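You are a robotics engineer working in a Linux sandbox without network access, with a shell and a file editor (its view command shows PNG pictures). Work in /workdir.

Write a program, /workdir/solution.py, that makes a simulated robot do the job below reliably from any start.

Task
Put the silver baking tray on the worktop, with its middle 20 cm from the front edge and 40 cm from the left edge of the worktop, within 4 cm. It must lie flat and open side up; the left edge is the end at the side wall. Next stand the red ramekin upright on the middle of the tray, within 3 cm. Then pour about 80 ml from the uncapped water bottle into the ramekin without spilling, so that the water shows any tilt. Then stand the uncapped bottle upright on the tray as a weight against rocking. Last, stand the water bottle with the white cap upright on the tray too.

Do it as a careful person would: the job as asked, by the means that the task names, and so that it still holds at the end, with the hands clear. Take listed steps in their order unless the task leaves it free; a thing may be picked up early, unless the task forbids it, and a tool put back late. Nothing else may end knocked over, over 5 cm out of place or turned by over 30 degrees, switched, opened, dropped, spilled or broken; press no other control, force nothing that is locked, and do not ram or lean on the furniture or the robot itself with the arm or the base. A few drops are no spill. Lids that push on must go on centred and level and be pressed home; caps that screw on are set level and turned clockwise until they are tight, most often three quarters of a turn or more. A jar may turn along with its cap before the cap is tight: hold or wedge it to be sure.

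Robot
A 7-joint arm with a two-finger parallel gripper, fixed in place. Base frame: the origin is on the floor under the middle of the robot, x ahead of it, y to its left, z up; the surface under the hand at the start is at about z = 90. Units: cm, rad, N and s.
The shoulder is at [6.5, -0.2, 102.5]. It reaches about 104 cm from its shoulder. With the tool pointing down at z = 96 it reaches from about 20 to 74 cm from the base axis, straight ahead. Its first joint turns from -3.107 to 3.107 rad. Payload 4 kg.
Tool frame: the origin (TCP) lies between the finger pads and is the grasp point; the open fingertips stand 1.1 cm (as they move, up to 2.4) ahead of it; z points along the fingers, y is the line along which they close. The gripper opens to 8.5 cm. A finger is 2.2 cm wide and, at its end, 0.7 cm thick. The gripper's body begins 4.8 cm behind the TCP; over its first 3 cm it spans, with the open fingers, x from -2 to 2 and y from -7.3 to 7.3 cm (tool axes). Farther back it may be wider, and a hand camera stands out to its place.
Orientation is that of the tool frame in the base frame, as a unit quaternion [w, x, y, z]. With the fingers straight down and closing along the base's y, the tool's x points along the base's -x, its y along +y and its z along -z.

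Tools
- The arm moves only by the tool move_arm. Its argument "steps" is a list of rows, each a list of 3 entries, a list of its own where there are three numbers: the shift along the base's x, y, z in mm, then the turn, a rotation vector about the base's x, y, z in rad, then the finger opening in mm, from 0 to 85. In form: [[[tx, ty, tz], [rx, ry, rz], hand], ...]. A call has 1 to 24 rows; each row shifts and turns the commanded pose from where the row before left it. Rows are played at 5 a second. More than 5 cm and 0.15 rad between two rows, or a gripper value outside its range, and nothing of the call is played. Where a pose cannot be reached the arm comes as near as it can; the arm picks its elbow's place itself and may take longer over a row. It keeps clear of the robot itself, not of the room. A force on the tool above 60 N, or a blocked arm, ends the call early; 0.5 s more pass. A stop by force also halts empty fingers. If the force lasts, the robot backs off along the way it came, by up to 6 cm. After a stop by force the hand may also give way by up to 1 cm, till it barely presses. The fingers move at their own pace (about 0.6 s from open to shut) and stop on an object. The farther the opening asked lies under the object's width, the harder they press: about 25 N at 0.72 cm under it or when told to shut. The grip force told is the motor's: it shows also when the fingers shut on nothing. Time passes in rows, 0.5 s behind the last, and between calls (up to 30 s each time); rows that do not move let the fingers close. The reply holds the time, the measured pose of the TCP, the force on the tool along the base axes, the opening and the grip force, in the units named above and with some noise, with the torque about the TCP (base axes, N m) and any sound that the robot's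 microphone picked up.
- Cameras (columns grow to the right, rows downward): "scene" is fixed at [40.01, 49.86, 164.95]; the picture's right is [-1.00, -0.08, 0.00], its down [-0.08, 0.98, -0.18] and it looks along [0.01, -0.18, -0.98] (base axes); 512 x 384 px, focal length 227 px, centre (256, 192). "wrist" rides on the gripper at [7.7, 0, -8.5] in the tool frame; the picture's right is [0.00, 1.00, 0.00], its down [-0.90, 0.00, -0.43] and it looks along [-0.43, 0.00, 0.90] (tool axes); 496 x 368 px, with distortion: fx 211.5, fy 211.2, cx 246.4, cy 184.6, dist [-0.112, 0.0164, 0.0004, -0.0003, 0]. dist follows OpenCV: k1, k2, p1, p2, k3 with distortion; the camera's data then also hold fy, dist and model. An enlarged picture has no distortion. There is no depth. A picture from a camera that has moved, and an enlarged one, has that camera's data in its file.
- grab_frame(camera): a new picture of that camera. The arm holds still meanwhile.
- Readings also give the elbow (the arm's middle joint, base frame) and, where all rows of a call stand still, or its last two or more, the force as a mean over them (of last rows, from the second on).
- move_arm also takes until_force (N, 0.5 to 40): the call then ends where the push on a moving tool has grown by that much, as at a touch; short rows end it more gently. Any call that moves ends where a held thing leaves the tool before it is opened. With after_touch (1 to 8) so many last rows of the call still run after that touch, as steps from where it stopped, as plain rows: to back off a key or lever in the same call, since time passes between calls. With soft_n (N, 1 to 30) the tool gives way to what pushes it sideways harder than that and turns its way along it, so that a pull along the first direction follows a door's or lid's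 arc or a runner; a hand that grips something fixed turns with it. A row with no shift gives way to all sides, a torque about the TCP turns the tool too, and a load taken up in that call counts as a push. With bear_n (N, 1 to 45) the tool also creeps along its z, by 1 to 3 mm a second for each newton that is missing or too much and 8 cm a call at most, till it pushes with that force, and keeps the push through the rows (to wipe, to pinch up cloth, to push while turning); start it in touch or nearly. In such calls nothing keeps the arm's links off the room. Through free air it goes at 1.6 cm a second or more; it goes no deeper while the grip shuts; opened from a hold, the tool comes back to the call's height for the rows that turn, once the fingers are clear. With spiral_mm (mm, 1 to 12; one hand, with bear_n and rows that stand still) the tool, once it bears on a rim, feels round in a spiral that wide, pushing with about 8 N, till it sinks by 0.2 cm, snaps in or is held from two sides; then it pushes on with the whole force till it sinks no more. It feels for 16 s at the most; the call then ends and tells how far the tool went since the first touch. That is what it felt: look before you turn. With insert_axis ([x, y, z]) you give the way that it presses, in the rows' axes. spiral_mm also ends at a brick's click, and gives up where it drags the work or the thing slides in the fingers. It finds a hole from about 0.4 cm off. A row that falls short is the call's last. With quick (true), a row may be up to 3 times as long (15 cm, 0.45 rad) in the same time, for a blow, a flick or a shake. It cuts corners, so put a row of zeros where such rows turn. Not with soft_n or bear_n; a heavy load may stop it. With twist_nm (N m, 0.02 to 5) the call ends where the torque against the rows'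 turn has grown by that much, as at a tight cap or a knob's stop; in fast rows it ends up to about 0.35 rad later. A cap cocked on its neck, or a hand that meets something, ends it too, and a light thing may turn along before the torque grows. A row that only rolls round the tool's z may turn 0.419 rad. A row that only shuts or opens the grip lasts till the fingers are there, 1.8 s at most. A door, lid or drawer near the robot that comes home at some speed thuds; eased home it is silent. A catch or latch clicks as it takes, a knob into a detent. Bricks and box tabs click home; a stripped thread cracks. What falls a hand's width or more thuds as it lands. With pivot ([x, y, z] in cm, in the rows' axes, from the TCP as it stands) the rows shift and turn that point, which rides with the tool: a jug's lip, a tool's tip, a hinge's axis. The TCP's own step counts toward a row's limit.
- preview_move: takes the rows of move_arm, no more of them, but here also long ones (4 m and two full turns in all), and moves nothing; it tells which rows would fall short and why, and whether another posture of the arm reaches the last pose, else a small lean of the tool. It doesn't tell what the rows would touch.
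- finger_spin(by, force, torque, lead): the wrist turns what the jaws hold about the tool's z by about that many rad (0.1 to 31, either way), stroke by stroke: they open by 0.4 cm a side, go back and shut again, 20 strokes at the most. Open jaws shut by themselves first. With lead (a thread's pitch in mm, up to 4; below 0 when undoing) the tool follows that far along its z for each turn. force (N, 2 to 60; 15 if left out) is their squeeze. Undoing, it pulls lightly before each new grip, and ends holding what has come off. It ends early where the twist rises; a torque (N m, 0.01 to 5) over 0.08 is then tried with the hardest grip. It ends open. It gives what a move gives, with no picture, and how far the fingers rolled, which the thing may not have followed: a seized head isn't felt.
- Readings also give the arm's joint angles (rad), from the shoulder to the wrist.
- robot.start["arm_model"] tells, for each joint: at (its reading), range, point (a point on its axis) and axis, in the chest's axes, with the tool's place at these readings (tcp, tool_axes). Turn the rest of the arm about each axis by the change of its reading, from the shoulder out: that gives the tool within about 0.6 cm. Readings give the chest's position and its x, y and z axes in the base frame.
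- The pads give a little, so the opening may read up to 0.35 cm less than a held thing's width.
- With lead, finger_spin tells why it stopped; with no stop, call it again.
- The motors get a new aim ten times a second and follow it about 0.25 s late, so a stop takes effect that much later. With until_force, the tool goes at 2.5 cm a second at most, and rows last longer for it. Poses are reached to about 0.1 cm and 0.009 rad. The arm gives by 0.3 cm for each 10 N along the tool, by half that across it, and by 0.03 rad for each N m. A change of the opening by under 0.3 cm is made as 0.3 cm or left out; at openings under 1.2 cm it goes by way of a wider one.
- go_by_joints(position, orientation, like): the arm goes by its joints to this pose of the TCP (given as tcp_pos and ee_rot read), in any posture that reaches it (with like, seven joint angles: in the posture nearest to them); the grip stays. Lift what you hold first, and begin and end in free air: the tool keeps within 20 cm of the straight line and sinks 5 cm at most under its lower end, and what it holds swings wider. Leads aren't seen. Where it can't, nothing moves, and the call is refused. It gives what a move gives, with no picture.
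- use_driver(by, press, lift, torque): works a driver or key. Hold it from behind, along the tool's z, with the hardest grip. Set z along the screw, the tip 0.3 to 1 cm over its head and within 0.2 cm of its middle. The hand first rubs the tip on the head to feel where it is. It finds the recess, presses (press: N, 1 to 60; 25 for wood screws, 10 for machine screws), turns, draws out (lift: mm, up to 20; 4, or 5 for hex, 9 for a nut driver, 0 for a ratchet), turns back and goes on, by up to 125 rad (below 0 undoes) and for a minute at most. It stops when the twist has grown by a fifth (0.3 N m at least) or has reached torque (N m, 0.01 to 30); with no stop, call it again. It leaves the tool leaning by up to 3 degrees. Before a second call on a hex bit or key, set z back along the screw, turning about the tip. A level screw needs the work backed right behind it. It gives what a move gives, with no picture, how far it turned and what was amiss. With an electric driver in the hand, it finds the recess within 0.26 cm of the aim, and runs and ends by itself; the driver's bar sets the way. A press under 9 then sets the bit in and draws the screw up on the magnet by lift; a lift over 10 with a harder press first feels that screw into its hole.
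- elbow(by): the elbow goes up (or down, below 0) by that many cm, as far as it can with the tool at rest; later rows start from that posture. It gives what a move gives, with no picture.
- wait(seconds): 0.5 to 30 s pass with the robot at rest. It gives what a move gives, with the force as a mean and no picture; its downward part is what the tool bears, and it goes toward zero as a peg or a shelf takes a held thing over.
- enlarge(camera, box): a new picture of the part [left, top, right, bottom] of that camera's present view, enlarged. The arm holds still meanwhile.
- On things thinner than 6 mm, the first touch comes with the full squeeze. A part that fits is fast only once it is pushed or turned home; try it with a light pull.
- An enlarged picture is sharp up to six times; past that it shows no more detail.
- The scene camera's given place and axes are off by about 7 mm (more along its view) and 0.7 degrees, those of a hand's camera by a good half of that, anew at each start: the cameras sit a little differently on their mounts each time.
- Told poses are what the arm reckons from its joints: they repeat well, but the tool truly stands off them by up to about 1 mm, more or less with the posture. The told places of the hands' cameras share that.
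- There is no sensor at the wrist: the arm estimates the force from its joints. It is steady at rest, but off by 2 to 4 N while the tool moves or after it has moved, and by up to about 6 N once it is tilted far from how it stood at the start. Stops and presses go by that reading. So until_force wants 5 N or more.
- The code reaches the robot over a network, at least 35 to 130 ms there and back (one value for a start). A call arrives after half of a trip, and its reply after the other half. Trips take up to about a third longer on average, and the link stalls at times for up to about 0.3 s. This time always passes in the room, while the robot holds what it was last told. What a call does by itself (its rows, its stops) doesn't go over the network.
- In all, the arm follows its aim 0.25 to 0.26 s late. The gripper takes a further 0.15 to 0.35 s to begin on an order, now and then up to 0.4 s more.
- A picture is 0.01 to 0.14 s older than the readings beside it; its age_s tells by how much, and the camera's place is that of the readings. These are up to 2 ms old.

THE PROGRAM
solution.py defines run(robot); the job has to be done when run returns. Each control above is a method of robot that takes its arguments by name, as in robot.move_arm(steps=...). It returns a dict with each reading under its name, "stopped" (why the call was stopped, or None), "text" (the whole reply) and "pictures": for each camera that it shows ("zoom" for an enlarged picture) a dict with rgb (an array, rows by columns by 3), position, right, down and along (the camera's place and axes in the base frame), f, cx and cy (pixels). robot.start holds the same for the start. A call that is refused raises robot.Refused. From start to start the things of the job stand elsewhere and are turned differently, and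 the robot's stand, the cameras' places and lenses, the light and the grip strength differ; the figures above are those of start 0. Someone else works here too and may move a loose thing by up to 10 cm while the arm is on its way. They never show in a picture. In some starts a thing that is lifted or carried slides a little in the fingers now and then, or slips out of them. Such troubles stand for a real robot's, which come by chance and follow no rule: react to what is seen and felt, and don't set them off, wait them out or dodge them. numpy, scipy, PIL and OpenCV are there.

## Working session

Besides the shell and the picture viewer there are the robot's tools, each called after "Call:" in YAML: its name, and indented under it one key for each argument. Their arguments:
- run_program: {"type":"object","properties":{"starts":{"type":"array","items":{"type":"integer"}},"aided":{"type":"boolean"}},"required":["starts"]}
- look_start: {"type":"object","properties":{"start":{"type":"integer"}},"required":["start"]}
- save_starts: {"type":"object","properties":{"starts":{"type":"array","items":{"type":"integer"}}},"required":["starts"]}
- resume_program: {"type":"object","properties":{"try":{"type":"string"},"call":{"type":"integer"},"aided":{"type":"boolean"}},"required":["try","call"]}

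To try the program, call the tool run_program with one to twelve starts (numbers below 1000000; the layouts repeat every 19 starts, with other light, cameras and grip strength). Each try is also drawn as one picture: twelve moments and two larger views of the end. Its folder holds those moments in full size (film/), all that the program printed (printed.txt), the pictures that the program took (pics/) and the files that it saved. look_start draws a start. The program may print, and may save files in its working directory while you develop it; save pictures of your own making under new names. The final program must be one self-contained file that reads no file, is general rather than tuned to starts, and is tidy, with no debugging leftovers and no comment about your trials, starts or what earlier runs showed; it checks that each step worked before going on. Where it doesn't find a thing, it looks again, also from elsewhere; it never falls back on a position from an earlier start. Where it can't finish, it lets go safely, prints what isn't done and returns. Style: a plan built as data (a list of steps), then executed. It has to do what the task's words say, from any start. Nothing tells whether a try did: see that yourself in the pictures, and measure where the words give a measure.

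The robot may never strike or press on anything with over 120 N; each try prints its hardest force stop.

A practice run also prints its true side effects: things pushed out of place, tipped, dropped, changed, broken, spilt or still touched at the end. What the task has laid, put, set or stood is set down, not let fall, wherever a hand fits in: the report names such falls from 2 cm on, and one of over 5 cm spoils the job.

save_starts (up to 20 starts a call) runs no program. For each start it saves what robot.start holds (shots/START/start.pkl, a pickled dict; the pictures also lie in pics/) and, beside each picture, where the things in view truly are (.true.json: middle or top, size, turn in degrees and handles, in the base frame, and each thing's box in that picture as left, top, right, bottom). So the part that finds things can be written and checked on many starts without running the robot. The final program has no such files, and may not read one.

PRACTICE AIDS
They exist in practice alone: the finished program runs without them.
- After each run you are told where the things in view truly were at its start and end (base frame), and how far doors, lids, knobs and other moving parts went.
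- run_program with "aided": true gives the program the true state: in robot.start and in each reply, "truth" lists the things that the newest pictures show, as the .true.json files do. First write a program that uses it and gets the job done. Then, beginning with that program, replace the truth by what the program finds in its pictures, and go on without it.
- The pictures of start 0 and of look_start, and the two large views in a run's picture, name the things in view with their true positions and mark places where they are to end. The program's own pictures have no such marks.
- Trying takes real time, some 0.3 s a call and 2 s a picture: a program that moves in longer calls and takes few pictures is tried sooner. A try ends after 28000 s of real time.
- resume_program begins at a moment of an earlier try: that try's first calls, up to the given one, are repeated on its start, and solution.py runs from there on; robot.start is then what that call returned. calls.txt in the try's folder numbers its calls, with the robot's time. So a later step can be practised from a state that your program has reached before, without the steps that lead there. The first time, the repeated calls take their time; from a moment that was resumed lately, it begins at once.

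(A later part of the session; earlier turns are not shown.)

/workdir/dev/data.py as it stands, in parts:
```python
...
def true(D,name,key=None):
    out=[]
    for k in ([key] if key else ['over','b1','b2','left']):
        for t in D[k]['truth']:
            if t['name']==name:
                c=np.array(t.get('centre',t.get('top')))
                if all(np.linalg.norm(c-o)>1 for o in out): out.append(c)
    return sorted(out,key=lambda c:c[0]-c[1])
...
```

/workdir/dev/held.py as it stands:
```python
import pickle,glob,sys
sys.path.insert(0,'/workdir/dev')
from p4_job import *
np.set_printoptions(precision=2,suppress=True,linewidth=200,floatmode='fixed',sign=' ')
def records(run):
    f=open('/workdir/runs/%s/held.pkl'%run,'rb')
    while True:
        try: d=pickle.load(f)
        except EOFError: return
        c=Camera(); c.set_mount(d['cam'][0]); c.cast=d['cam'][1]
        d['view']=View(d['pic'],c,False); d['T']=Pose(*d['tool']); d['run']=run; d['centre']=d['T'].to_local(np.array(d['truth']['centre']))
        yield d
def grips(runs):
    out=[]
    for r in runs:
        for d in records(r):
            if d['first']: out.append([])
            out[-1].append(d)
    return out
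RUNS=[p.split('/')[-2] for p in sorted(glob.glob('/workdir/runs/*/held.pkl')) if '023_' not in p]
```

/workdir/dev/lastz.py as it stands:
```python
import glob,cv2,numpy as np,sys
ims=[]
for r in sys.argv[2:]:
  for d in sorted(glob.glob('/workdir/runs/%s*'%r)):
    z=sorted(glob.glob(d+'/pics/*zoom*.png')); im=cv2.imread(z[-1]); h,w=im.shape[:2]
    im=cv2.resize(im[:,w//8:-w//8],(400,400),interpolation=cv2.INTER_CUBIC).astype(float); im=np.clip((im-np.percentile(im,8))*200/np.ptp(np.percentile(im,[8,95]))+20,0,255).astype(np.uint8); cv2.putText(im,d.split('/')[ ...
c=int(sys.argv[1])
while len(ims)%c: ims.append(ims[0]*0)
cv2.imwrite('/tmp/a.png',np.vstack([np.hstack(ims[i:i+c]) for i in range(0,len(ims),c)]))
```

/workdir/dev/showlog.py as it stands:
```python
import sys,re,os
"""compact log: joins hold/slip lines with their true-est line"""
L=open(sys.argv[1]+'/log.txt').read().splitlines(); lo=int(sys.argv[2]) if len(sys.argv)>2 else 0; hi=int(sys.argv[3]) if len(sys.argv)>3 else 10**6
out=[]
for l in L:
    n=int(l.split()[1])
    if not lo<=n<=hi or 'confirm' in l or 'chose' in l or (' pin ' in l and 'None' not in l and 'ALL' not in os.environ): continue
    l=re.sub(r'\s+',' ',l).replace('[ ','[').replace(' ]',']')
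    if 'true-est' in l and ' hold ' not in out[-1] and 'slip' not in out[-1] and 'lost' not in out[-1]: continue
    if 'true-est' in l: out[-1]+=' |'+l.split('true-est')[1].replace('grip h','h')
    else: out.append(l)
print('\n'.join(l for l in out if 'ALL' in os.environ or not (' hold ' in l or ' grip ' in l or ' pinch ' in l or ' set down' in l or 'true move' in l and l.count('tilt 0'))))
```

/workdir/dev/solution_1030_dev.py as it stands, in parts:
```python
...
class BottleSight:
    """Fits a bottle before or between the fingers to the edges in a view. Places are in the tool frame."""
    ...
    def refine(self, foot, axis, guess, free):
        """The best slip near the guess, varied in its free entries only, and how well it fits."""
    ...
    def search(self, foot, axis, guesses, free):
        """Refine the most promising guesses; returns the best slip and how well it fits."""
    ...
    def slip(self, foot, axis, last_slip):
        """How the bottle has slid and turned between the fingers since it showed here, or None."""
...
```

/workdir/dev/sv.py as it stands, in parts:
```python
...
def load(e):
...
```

```bash
cd /workdir && cat > dev/corner.py <<'EOF'
import glob,re,json,sys,numpy as np
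np.set_printoptions(precision=2,suppress=True,linewidth=200)
u=np.array([1,-1])/2**.5; v=np.array([1,1])/2**.5
C={}
for s in range(19):
    for f in glob.glob(f'/workdir/shots/{s}/pics/*.true.json'):
        for t in (lambda j: j if isinstance(j,list) else j.get('things',j))(json.load(open(f))):
            if t['name']=='worktop end': C[s]=np.array(t['top'][:2])-40*u-26*v
for r in sorted(sum((glob.glob(f'/workdir/runs/{p}*') for p in sys.argv[1:]),[])):
    try: l=[x for x in open(r+'/log.txt') if 'worktop' in x][0]
    except: continue
    s=int(r.split('start')[1])%19
    c=np.array([float(x) for x in re.search(r'\[(.*?)\]',l).group(1).split()])[:2]
    d=c-C[s] if s in C else np.array([np.nan]*2)
    print(r[14:],s,'du %.2f dv %.2f'%(d@u,d@v),l.split(']',1)[1].replace('np.float64','').strip()[:130])
EOF
python3 dev/corner.py 039 040 045; python3 dev/lastz.py 6 045
```

```text
039_start200 10 du 0.14 dv 0.16 44.98390822753762 (224, (0.075870218007271), array([ 0.15, -0.2 , -0.33,  0.3 ,  0.31,  0.21]))
039_start201 11 du 0.50 dv 0.57 44.80034440674686 (202, (0.0779025894258023), array([-0.25,  0.29,  0.5 ,  0.76,  0.07,  0.51]))
039_start202 12 du 0.42 dv 0.10 44.975681200399464 (171, (0.05916865171013441), array([-0.06,  0.01,  0.09,  0.08, -0.09, -0.2 ]))
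039_start203 13 du 0.18 dv 0.16 44.98910684196854 (122, (0.042387761366391885), array([-0.12, -0.27,  0.3 , -0.35, -0.76,  0.1 ]))
039_start204 14 du 0.05 dv -0.05 45.1676964254226 (180, (0.05923673032959984), array([ 0.09, -0.37,  0.75, -0.32,  0.32, -0.45]))
039_start205 15 du -0.07 dv 0.37 44.96006176897006 (127, (0.08366795057528847), array([ 0.31, -0.52, -0.64, -0.21,  0.16,  0.22]))
039_start206 16 du 0.13 dv 0.11 45.0569528409223 (276, (0.06969144941450445), array([ 0.13,  0.18, -0.59,  0.67,  0.11, -0.17]))
039_start207 17 du 0.05 dv -0.01 45.15991279867295 (241, (0.05217049869901391), array([ 0.15, -0.1 , -0.29, -0.24,  0.14, -0.1 ]))
039_start208 18 du -0.09 dv 0.08 44.99761534480266 (166, (0.05051011865112365), array([ 0.7 ,  0.22, -0.12,  0.04, -0.25,  0.1 ]))
039_start209 0 du 0.19 dv 0.26 44.87018925654168 (124, (0.03748370192206707), array([-0.08, -0.13,  0.44, -0.05,  0.27,  0.28]))
039_start210 1 du 0.17 dv 0.08 44.98466475739968 (186, (0.05451771012281583), array([ 0.07, -0.34,  0.28,  0.02, -0.24,  0.07]))
039_start211 2 du 0.18 dv 0.20 44.96278448154405 (177, (0.03396851408106594), array([-0.05, -0.18,  0.53, -0.04,  0.39,  0.41]))
040_start212 3 du 0.01 dv 0.25 44.82476641791635 (201, (0.03977540088456788), array([ 0.22, -0.16, -0.84,  0.38,  0.27, -0.08]))
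040_start213 4 du 0.37 dv 0.57 45.057001299244526 (247, (0.06656204644281605), array([-0.05,  0.3 ,  0.02,  0.33, -0.4 ,  0.1 ]))
040_start214 5 du 0.11 dv 0.14 44.982957452752856 (135, (0.058002084480165195), array([ 0.22, -0.28,  0.32, -0.33, -0.17,  0.31]))
040_start215 6 du 0.29 dv 0.32 44.7599922191003 (150, (0.07861039074819409), array([-0.19, -0.21,  0.37, -0.52, -0.28,  0.26]))
040_start216 7 du -0.19 dv -0.04 45.154809760078884 (242, (0.06765536333796085), array([ 0.05, -0.08, -0.3 ,  0.24, -0.04,  0.01]))
040_start217 8 du 0.15 dv 0.12 44.9719755221278 (147, (0.07547775308202986), array([0.18, 0.3 , 0.36, 0.16, 0.14, 0.01]))
040_start218 9 du -0.20 dv 0.07 45.06890276865847 (167, (0.08348692829788362), array([ 0.11, -0.37, -0.34,  0.07, -0.06, -0.12]))
040_start60 3 du 0.24 dv 0.21 44.85939509511746 (161, (0.04554525863275538), array([ 0.24,  0.34, -0.19,  0.15,  0.19, -0.25]))
040_start61 4 du 0.32 dv -0.01 45.13341518102943 (172, (0.04331380496474324), array([ 0.23, -0.22,  1.01, -0.16,  0.17,  0.07]))
040_start72 15 du 0.13 dv 0.01 45.056969005827625 (213, (0.04948572103682025), array([-0.12, -0.11, -0.03,  0.25, -0.24, -0.21]))
045_start219 10 du 0.18 dv 0.20 44.92965499972391 (175, (0.06357571933818917), array([-0.27,  0.  , -0.06,  0.  , -0.38,  0.09]))
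045_start220 11 du 0.12 dv 0.12 45.02407918664189 (143, (0.06015070375509879), array([ 0.39, -0.8 ,  0.21,  0.2 ,  0.17,  0.21]))
045_start221 12 du 0.74 dv -0.02 44.84043305957419 (141, (0.1154308661189205), array([-0.53, -0.38,  0.85, -0.82, -0.04, -0.04]))
045_start222 13 du 0.68 dv 0.15 44.992301293171515 (176, (0.07278163619975508), array([ 0.12,  0.25, -0.65, -0.29, -0.36,  0.29]))
045_start223 14 du 0.01 dv -0.11 45.22572727083045 (149, (0.08977601378287403), array([ 0.14,  0.19,  0.71,  0.01,  0.11, -0.15]))
045_start224 15 du -0.11 dv 0.05 45.0245683233266 (157, (0.04504750786423983), array([-0.13,  0.01,  1.41,  0.19,  0.04,  0.32]))
045_start225 16 du 0.21 dv 0.28 44.878200998340354 (134, (0.049963187870517345), array([-0.21,  0.02,  0.26,  0.13, -0.35,  0.31]))
045_start226 17 du 0.17 dv 0.20 44.944434539677815 (178, (0.03738789126303388), array([ 0.27,  0.26,  0.38, -0.31, -0.15, -0.23]))
045_start227 18 du 0.11 dv -0.02 45.09250335406056 (213, (0.05995725395827911), array([-0.19, -0.48,  0.52,  0.08, -0.05,  0.27]))
045_start228 0 du 0.11 dv -0.13 45.00308935841556 (196, (0.050528598854295836), array([-0.13,  0.21, -0.54,  0.13,  0.51,  0.18]))
045_start229 1 du -0.11 dv 0.28 45.03860386487962 (223, (0.09744874567488893), array([ 0.02,  0.28, -0.31, -0.24, -0.17,  0.15]))
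045_start230 2 du 0.11 dv 0.05 45.113724860861566 (191, (0.06410714408297746), array([ 0.05,  0.06, -0.86, -0.23,  0.18,  0.04]))
```

View /tmp/a.png

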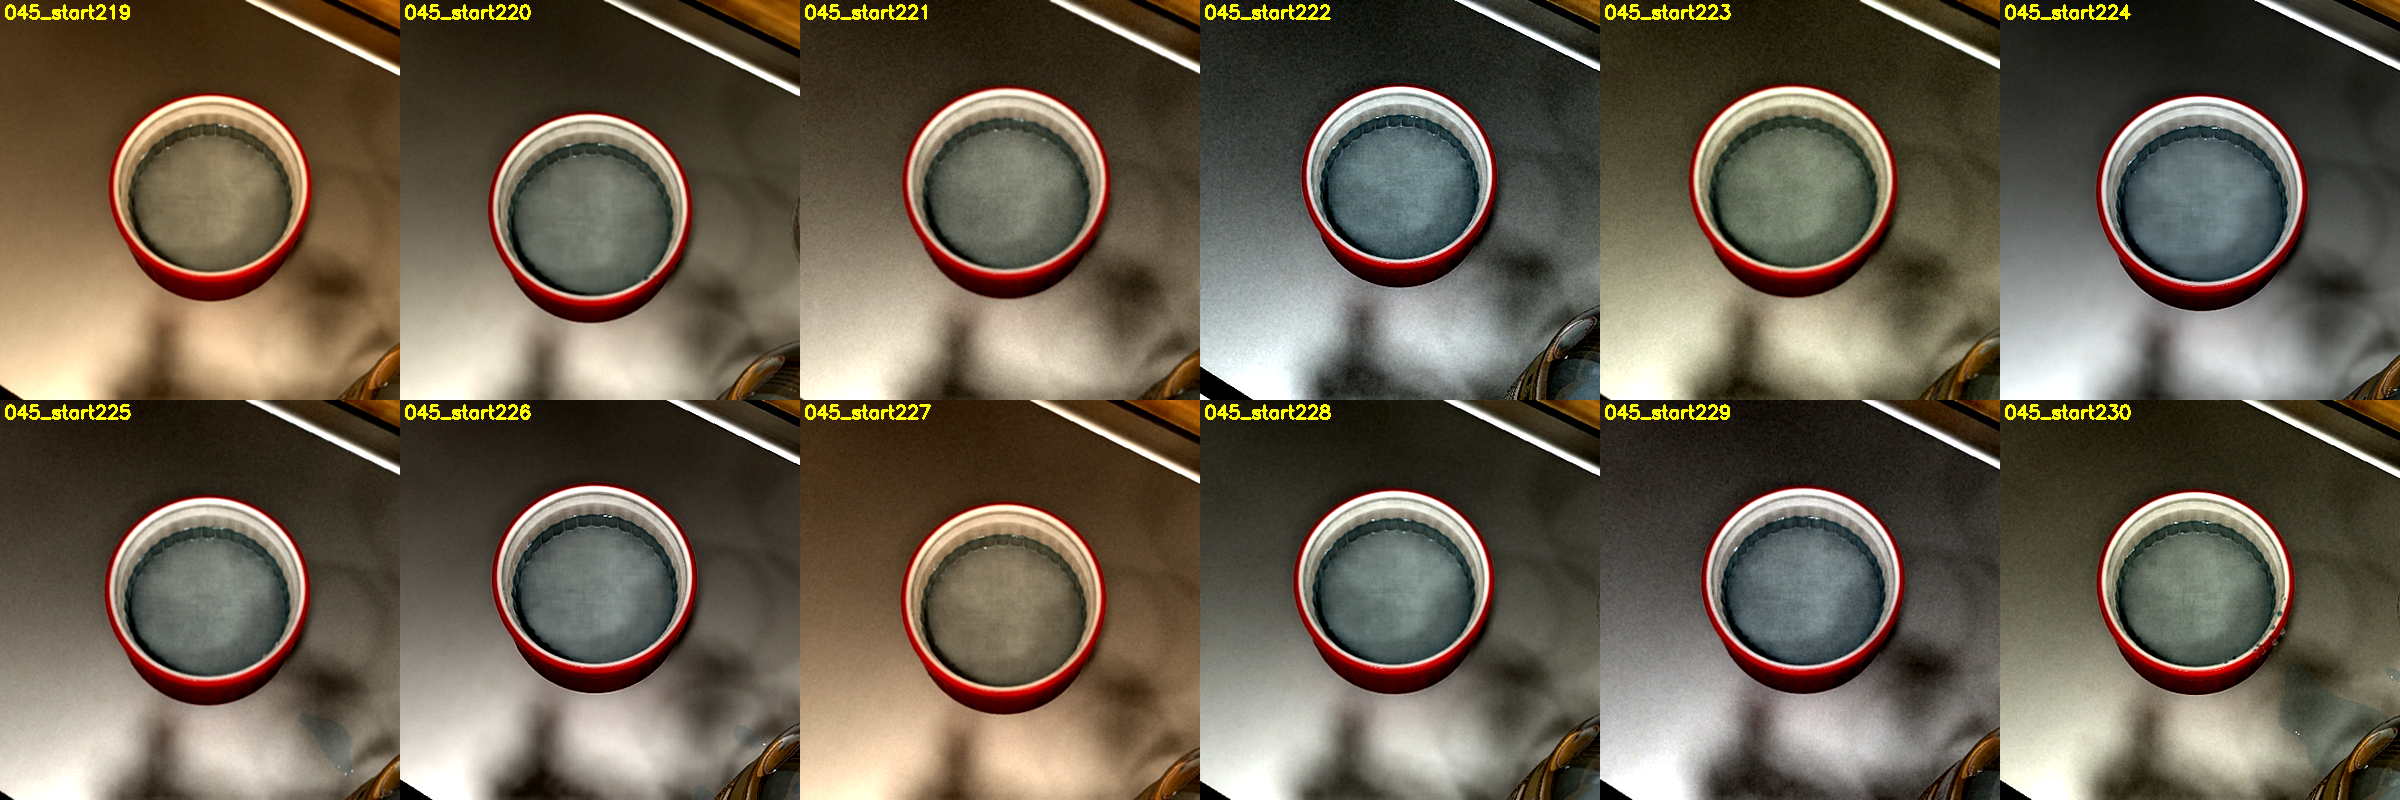

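```bash
cd /workdir && for s in 225 226 230; do echo == $s; ALL=1 python3 dev/showlog.py runs/045_start$s | sed -n '/ level /,/stand the uncapped/p' | cut -c1-110; done; ALL=1 python3 dev/showlog.py runs/045_start224 | head -12 | cut -c1-150; python3 dev/weir.py 2>&1 | tail -3; cat dev/weir.py
```

```text
== 225
 143 81 level 14.60 400 ml 336/5
 146 83 hold 0.80 [-0.18 -0.09 0.4]
 146 83 ramekin [-0.12 0.3 0.] 0.60
 149 85 ! slip 0.66 [-0.36 -0.11 3.2]
 149 86 aim 9 tilt 71.5 model -8 water None [0.8 0.78 0.02]
 150 88 hold 0.70 [-0.37 -0.13 2.94]
 150 89 aim 18 tilt 76.3 model 22 water None [0.79 1.14 0.07]
 151 91 hold 0.71 [-0.38 -0.13 2.84]
 151 92 aim 27 tilt 76.8 model 27 water 19 [0.8 1.22 0.08]
 152 94 hold 0.73 [-0.38 -0.13 2.86]
 152 95 aim 36 tilt 78.0 model 39 water 33 [0.79 1.52 0.11]
 153 97 hold 0.72 [-0.38 -0.12 2.9]
 153 98 aim 45 tilt 78.2 model 42 water 36 [0.79 1.58 0.1]
 154 100 hold 0.73 [-0.37 -0.12 3.02]
 154 101 aim 54 tilt 79.1 model 52 water 48 [0.79 1.84 0.17]
 155 103 hold 0.71 [-0.37 -0.12 2.91]
 155 104 aim 63 tilt 80.0 model 66 water 63 [0.79 2.16 0.19]
 156 106 hold 0.73 [-0.37 -0.12 2.93]
 156 107 aim 69 tilt 79.9 model 64 water 71 [0.79 2.34 0.18]
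 157 109 hold 0.73 [-0.38 -0.13 2.92]
 157 110 aim 73 tilt 80.7 model 77 water 83 [0.79 2.6 0.18]
 166 115 hold 0.75 [-0.38 -0.12 2.84]
 166 115 level 11.72 321 ml 219/44
 166 115 poured: tilt 80.7 gives 85, waterline 83, bottle 79
 166 115 stand the uncapped bottle on the tray
== 226
 152 77 level 14.66 401 ml 450/7
 155 79 hold 0.72 [-0.58 0.33 2.46]
 155 79 ramekin [0.06 0.06 0.] 0.72
 158 81 ! slip 0.57 [-0.8 0.79 7.5]
 158 82 aim 9 tilt 69.1 model -17 water 66 [0.8 2.24 0.09]
 161 84 hold 0.55 [-0.81 0.78 7.34]
 161 85 aim 14 tilt 75.4 model 16 water 6 [0.8 0.94 0.14]
 163 87 hold 0.56 [-0.81 0.78 7.42]
 163 88 aim 23 tilt 75.8 model 19 water 18 [0.8 1.2 0.17]
 166 90 hold 0.55 [-0.8 0.78 7.36]
 166 91 aim 32 tilt 77.5 model 35 water 29 [0.8 1.44 0.11]
 168 93 hold 0.57 [-0.8 0.79 7.6]
 168 94 aim 41 tilt 77.7 model 37 water 39 [0.8 1.64 0.15]
 171 96 hold 0.57 [-0.8 0.78 7.37]
 171 97 aim 50 tilt 78.8 model 50 water 58 [0.8 2.06 0.13]
 174 99 hold 0.56 [-0.8 0.78 7.37]
 174 100 aim 57 tilt 79.4 model 58 water 61 [0.8 2.12 0.13]
 176 102 hold 0.56 [-0.8 0.78 7.54]
 176 103 aim 63 tilt 79.6 model 61 water 76 [0.8 2.46 0.17]
 187 108 hold 0.70 [-0.86 0.77 7.36]
 187 108 level 12.12 332 ml 228/71
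 187 108 poured: tilt 79.6 gives 69, waterline 76, bottle 69
 189 110 hold 0.70 [-0.86 0.78 7.38]
 189 110 level 12.10 332 ml 227/63
 192 112 hold 0.58 [-0.85 0.78 7.65]
 192 112 ramekin [-0.06 0. 0.] 0.86
 197 114 hold 0.55 [-0.8 0.8 7.63]
 197 115 aim 73 tilt 80.5 model 75 water 90 [0.8 2.76 0.19]
 208 120 hold 0.70 [-0.87 0.78 7.42]
 208 120 level 11.74 322 ml 211/65
 208 120 poured: tilt 80.5 gives 83, waterline 83, bottle 80
 208 120 stand the uncapped bottle on the tray
== 230
 146 81 level 14.60 400 ml 387/6
 150 83 ! slip 0.74 [-0.4 0.39 4.72]
 150 83 ramekin [-0.06 0.12 0.] 0.64
 154 85 hold 0.60 [-0.38 0.4 5.05]
 154 86 aim 9 tilt 74.2 model 6 water 8 [0.79 0.98 0.14]
 157 88 hold 0.59 [-0.35 0.4 4.83]
 157 89 aim 18 tilt 76.5 model 23 water 32 [0.8 1.5 0.13]
 160 91 hold 0.60 [-0.39 0.39 5.29]
 160 92 aim 27 tilt 76.4 model 22 water 41 [0.79 1.68 0.13]
 163 94 hold 0.59 [-0.36 0.4 4.9]
 163 95 aim 36 tilt 78.1 model 39 water 48 [0.79 1.84 0.21]
 165 97 hold 0.61 [-0.38 0.4 5.15]
 165 98 aim 45 tilt 78.2 model 41 water 54 [0.8 1.98 0.18]
 166 100 hold 0.60 [-0.38 0.4 5.33]
 166 101 aim 54 tilt 79.0 model 51 water 71 [0.8 2.34 0.19]
 169 103 hold 0.60 [-0.38 0.4 5.21]
 169 104 aim 58 tilt 79.4 model 57 water 80 [0.8 2.54 0.2]
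 180 109 hold 0.77 [-0.42 0.4 4.66]
 180 109 level 11.72 321 ml 208/38
 180 109 poured: tilt 79.4 gives 65, waterline 80, bottle 79
 180 109 stand the uncapped bottle on the tray
 19 7 worktop [-18.41 63.81 90.] 45.0245683233266 (157, np.float64(0.04504750786423983), array([-0.13, 0.01, 1.41, 0.19, 0.04, 0.32]))
 32 11 survey 2 tray [44.45 49.85] -44.8 [34.16 20.9] [47.52 7.82] [62.6 8.64] [0.73 0.71] 0.38
 32 11 put the tray in its place
 47 17 pinch 1.17
 71 25 survey 2 tray [25.23 48.11] -45.0 [34.15 20.92] [47.52 7.84] [62.61 8.69] [0.73 0.71] 0.40
 71 25 stand the ramekin on the middle of the tray
 85 34 pinch 0.74
 97 40 set down 8 [0.01 0. 0.64] [-0.3, -0.6, 1.9]
 114 47 survey 2 tray [25.25 48.14] -45.0 [25.1 48.01] [47.54 7.86] [62.61 8.69] [0.72 0.71] 0.39
 114 47 pour 80 ml into the ramekin
 123 57 pin 0.69 [-0.05 0.42 0.08]
 124 59 pin 0.67 [-0.01 0.08 0.14]
 [ 6.8 57.  54.6  0. ]
 [ 7.  57.  54.6  0. ]
 [ 7.2 57.  54.6  0. ]]
import sys; sys.path.insert(0,'/workdir/dev')
import p4_job; from p4_job import *
from scipy.interpolate import RegularGridInterpolator as RG
def kept(tilt,head):
    t=np.radians(tilt); s=((BOTTLE_HEIGHT-SLICE_HEIGHTS)*np.cos(t)+head)/np.sin(t)-SLICE_RADII[-1]; f=np.clip(s/SLICE_RADII,-1,1)
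    return float((SLICE_RADII**2*(np.arccos(-f)+f*np.sqrt(1-f**2))).sum()*SLICE)
TT=np.arange(40,95,.5); HH=np.arange(-8,3,.05); K=np.array([[kept(t,h) for h in HH] for t in TT])
def head(tilt,V):
    i=min(int((max(tilt,40)-40)/.5),len(TT)-2); a=(max(tilt,40)-TT[i])/.5
    return np.interp(V,K[i]*(1-a)+K[i+1]*a,HH)
def sim(ts,tilts,V0,k=32,p=2,h0=0,lag=.15):
    V=V0; out=[]; x=tilts[0]
    for t in np.arange(ts[0],ts[-1]+1.5,.02):
        x+=(np.interp(t-.1,ts,tilts)-x)*.02/lag; Q=k*max(head(x,V)-h0,0)**p; V-=Q*.02; out.append((t,x,V0-V,Q))
    return np.array(out)
def tilt_for_flow(V,Q,k=32,p=2):
    h=(Q/k)**(1/p); return optimize.brentq(lambda t:kept(t,h)-V,45,94)
if __name__=='__main__':
    tl=np.r_[69,70,np.arange(71,82,.6),82,77,72,67,67,67,67,62,57]; S=sim(np.arange(len(tl))*.2,tl,400); print(S[::10].round(1))
```

```bash
cd /workdir && cat runs/03[49]_*/log.txt runs/04*/log.txt | grep " aim " | sed -E 's/[][]/ /g' | awk '{m=$8; w=$10; h=$12; st=$13; ml=3.14159*3.83*3.83*(h-0.8); d=ml-m; ok=(d<22&&d>-25); b=(m<25)?"low":(m<50)?"mid":"high"; print b, ok?"right":"wrong", st, $11}' | python3 -c "
import sys,collections,numpy as np
D=collections.defaultdict(list)
for l in sys.stdin:
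    a,b,c,q=l.split(); D[a,b].append(float(c))
for k in sorted(D): print(k,len(D[k]),np.percentile(D[k],[0,2,10,50,90,100]).round(2))
"; cat > /tmp/t.py <<'EOF'
import sys,time,warnings; sys.path.insert(0,'/workdir/dev'); warnings.simplefilter('ignore')
from held import *
d=[d for d in records('040_start214') if d['n']==124][0]
t=time.process_time(); s=BottleSight(d['view'],d['T'],False); t1=time.process_time(); r=s.refine(*d['seen'],d['slip'],[0,1,2,3]); t2=time.process_time(); s.slip(*d['seen'],d['slip']+1); t3=time.process_time(); print(t1-t,t2-t1,t3-t2,r)
EOF
python3 /tmp/t.py
```

```text
('high', 'right') 155 [0.11 0.12 0.14 0.17 0.19 0.21]
('high', 'wrong') 3 [0.07 0.08 0.1  0.2  0.2  0.2 ]
('low', 'right') 77 [0.02 0.02 0.03 0.07 0.11 0.17]
('low', 'wrong') 1 [0.09 0.09 0.09 0.09 0.09 0.09]
('mid', 'right') 114 [0.07 0.08 0.08 0.11 0.15 0.21]
('mid', 'wrong') 1 [0.2 0.2 0.2 0.2 0.2 0.2]
0.03665213600000006 0.021905108999999978 1.6341687930000002 (array([-0.51,  0.38,  0.00,  3.10,  0.00]), np.float64(0.681211656022261))
```

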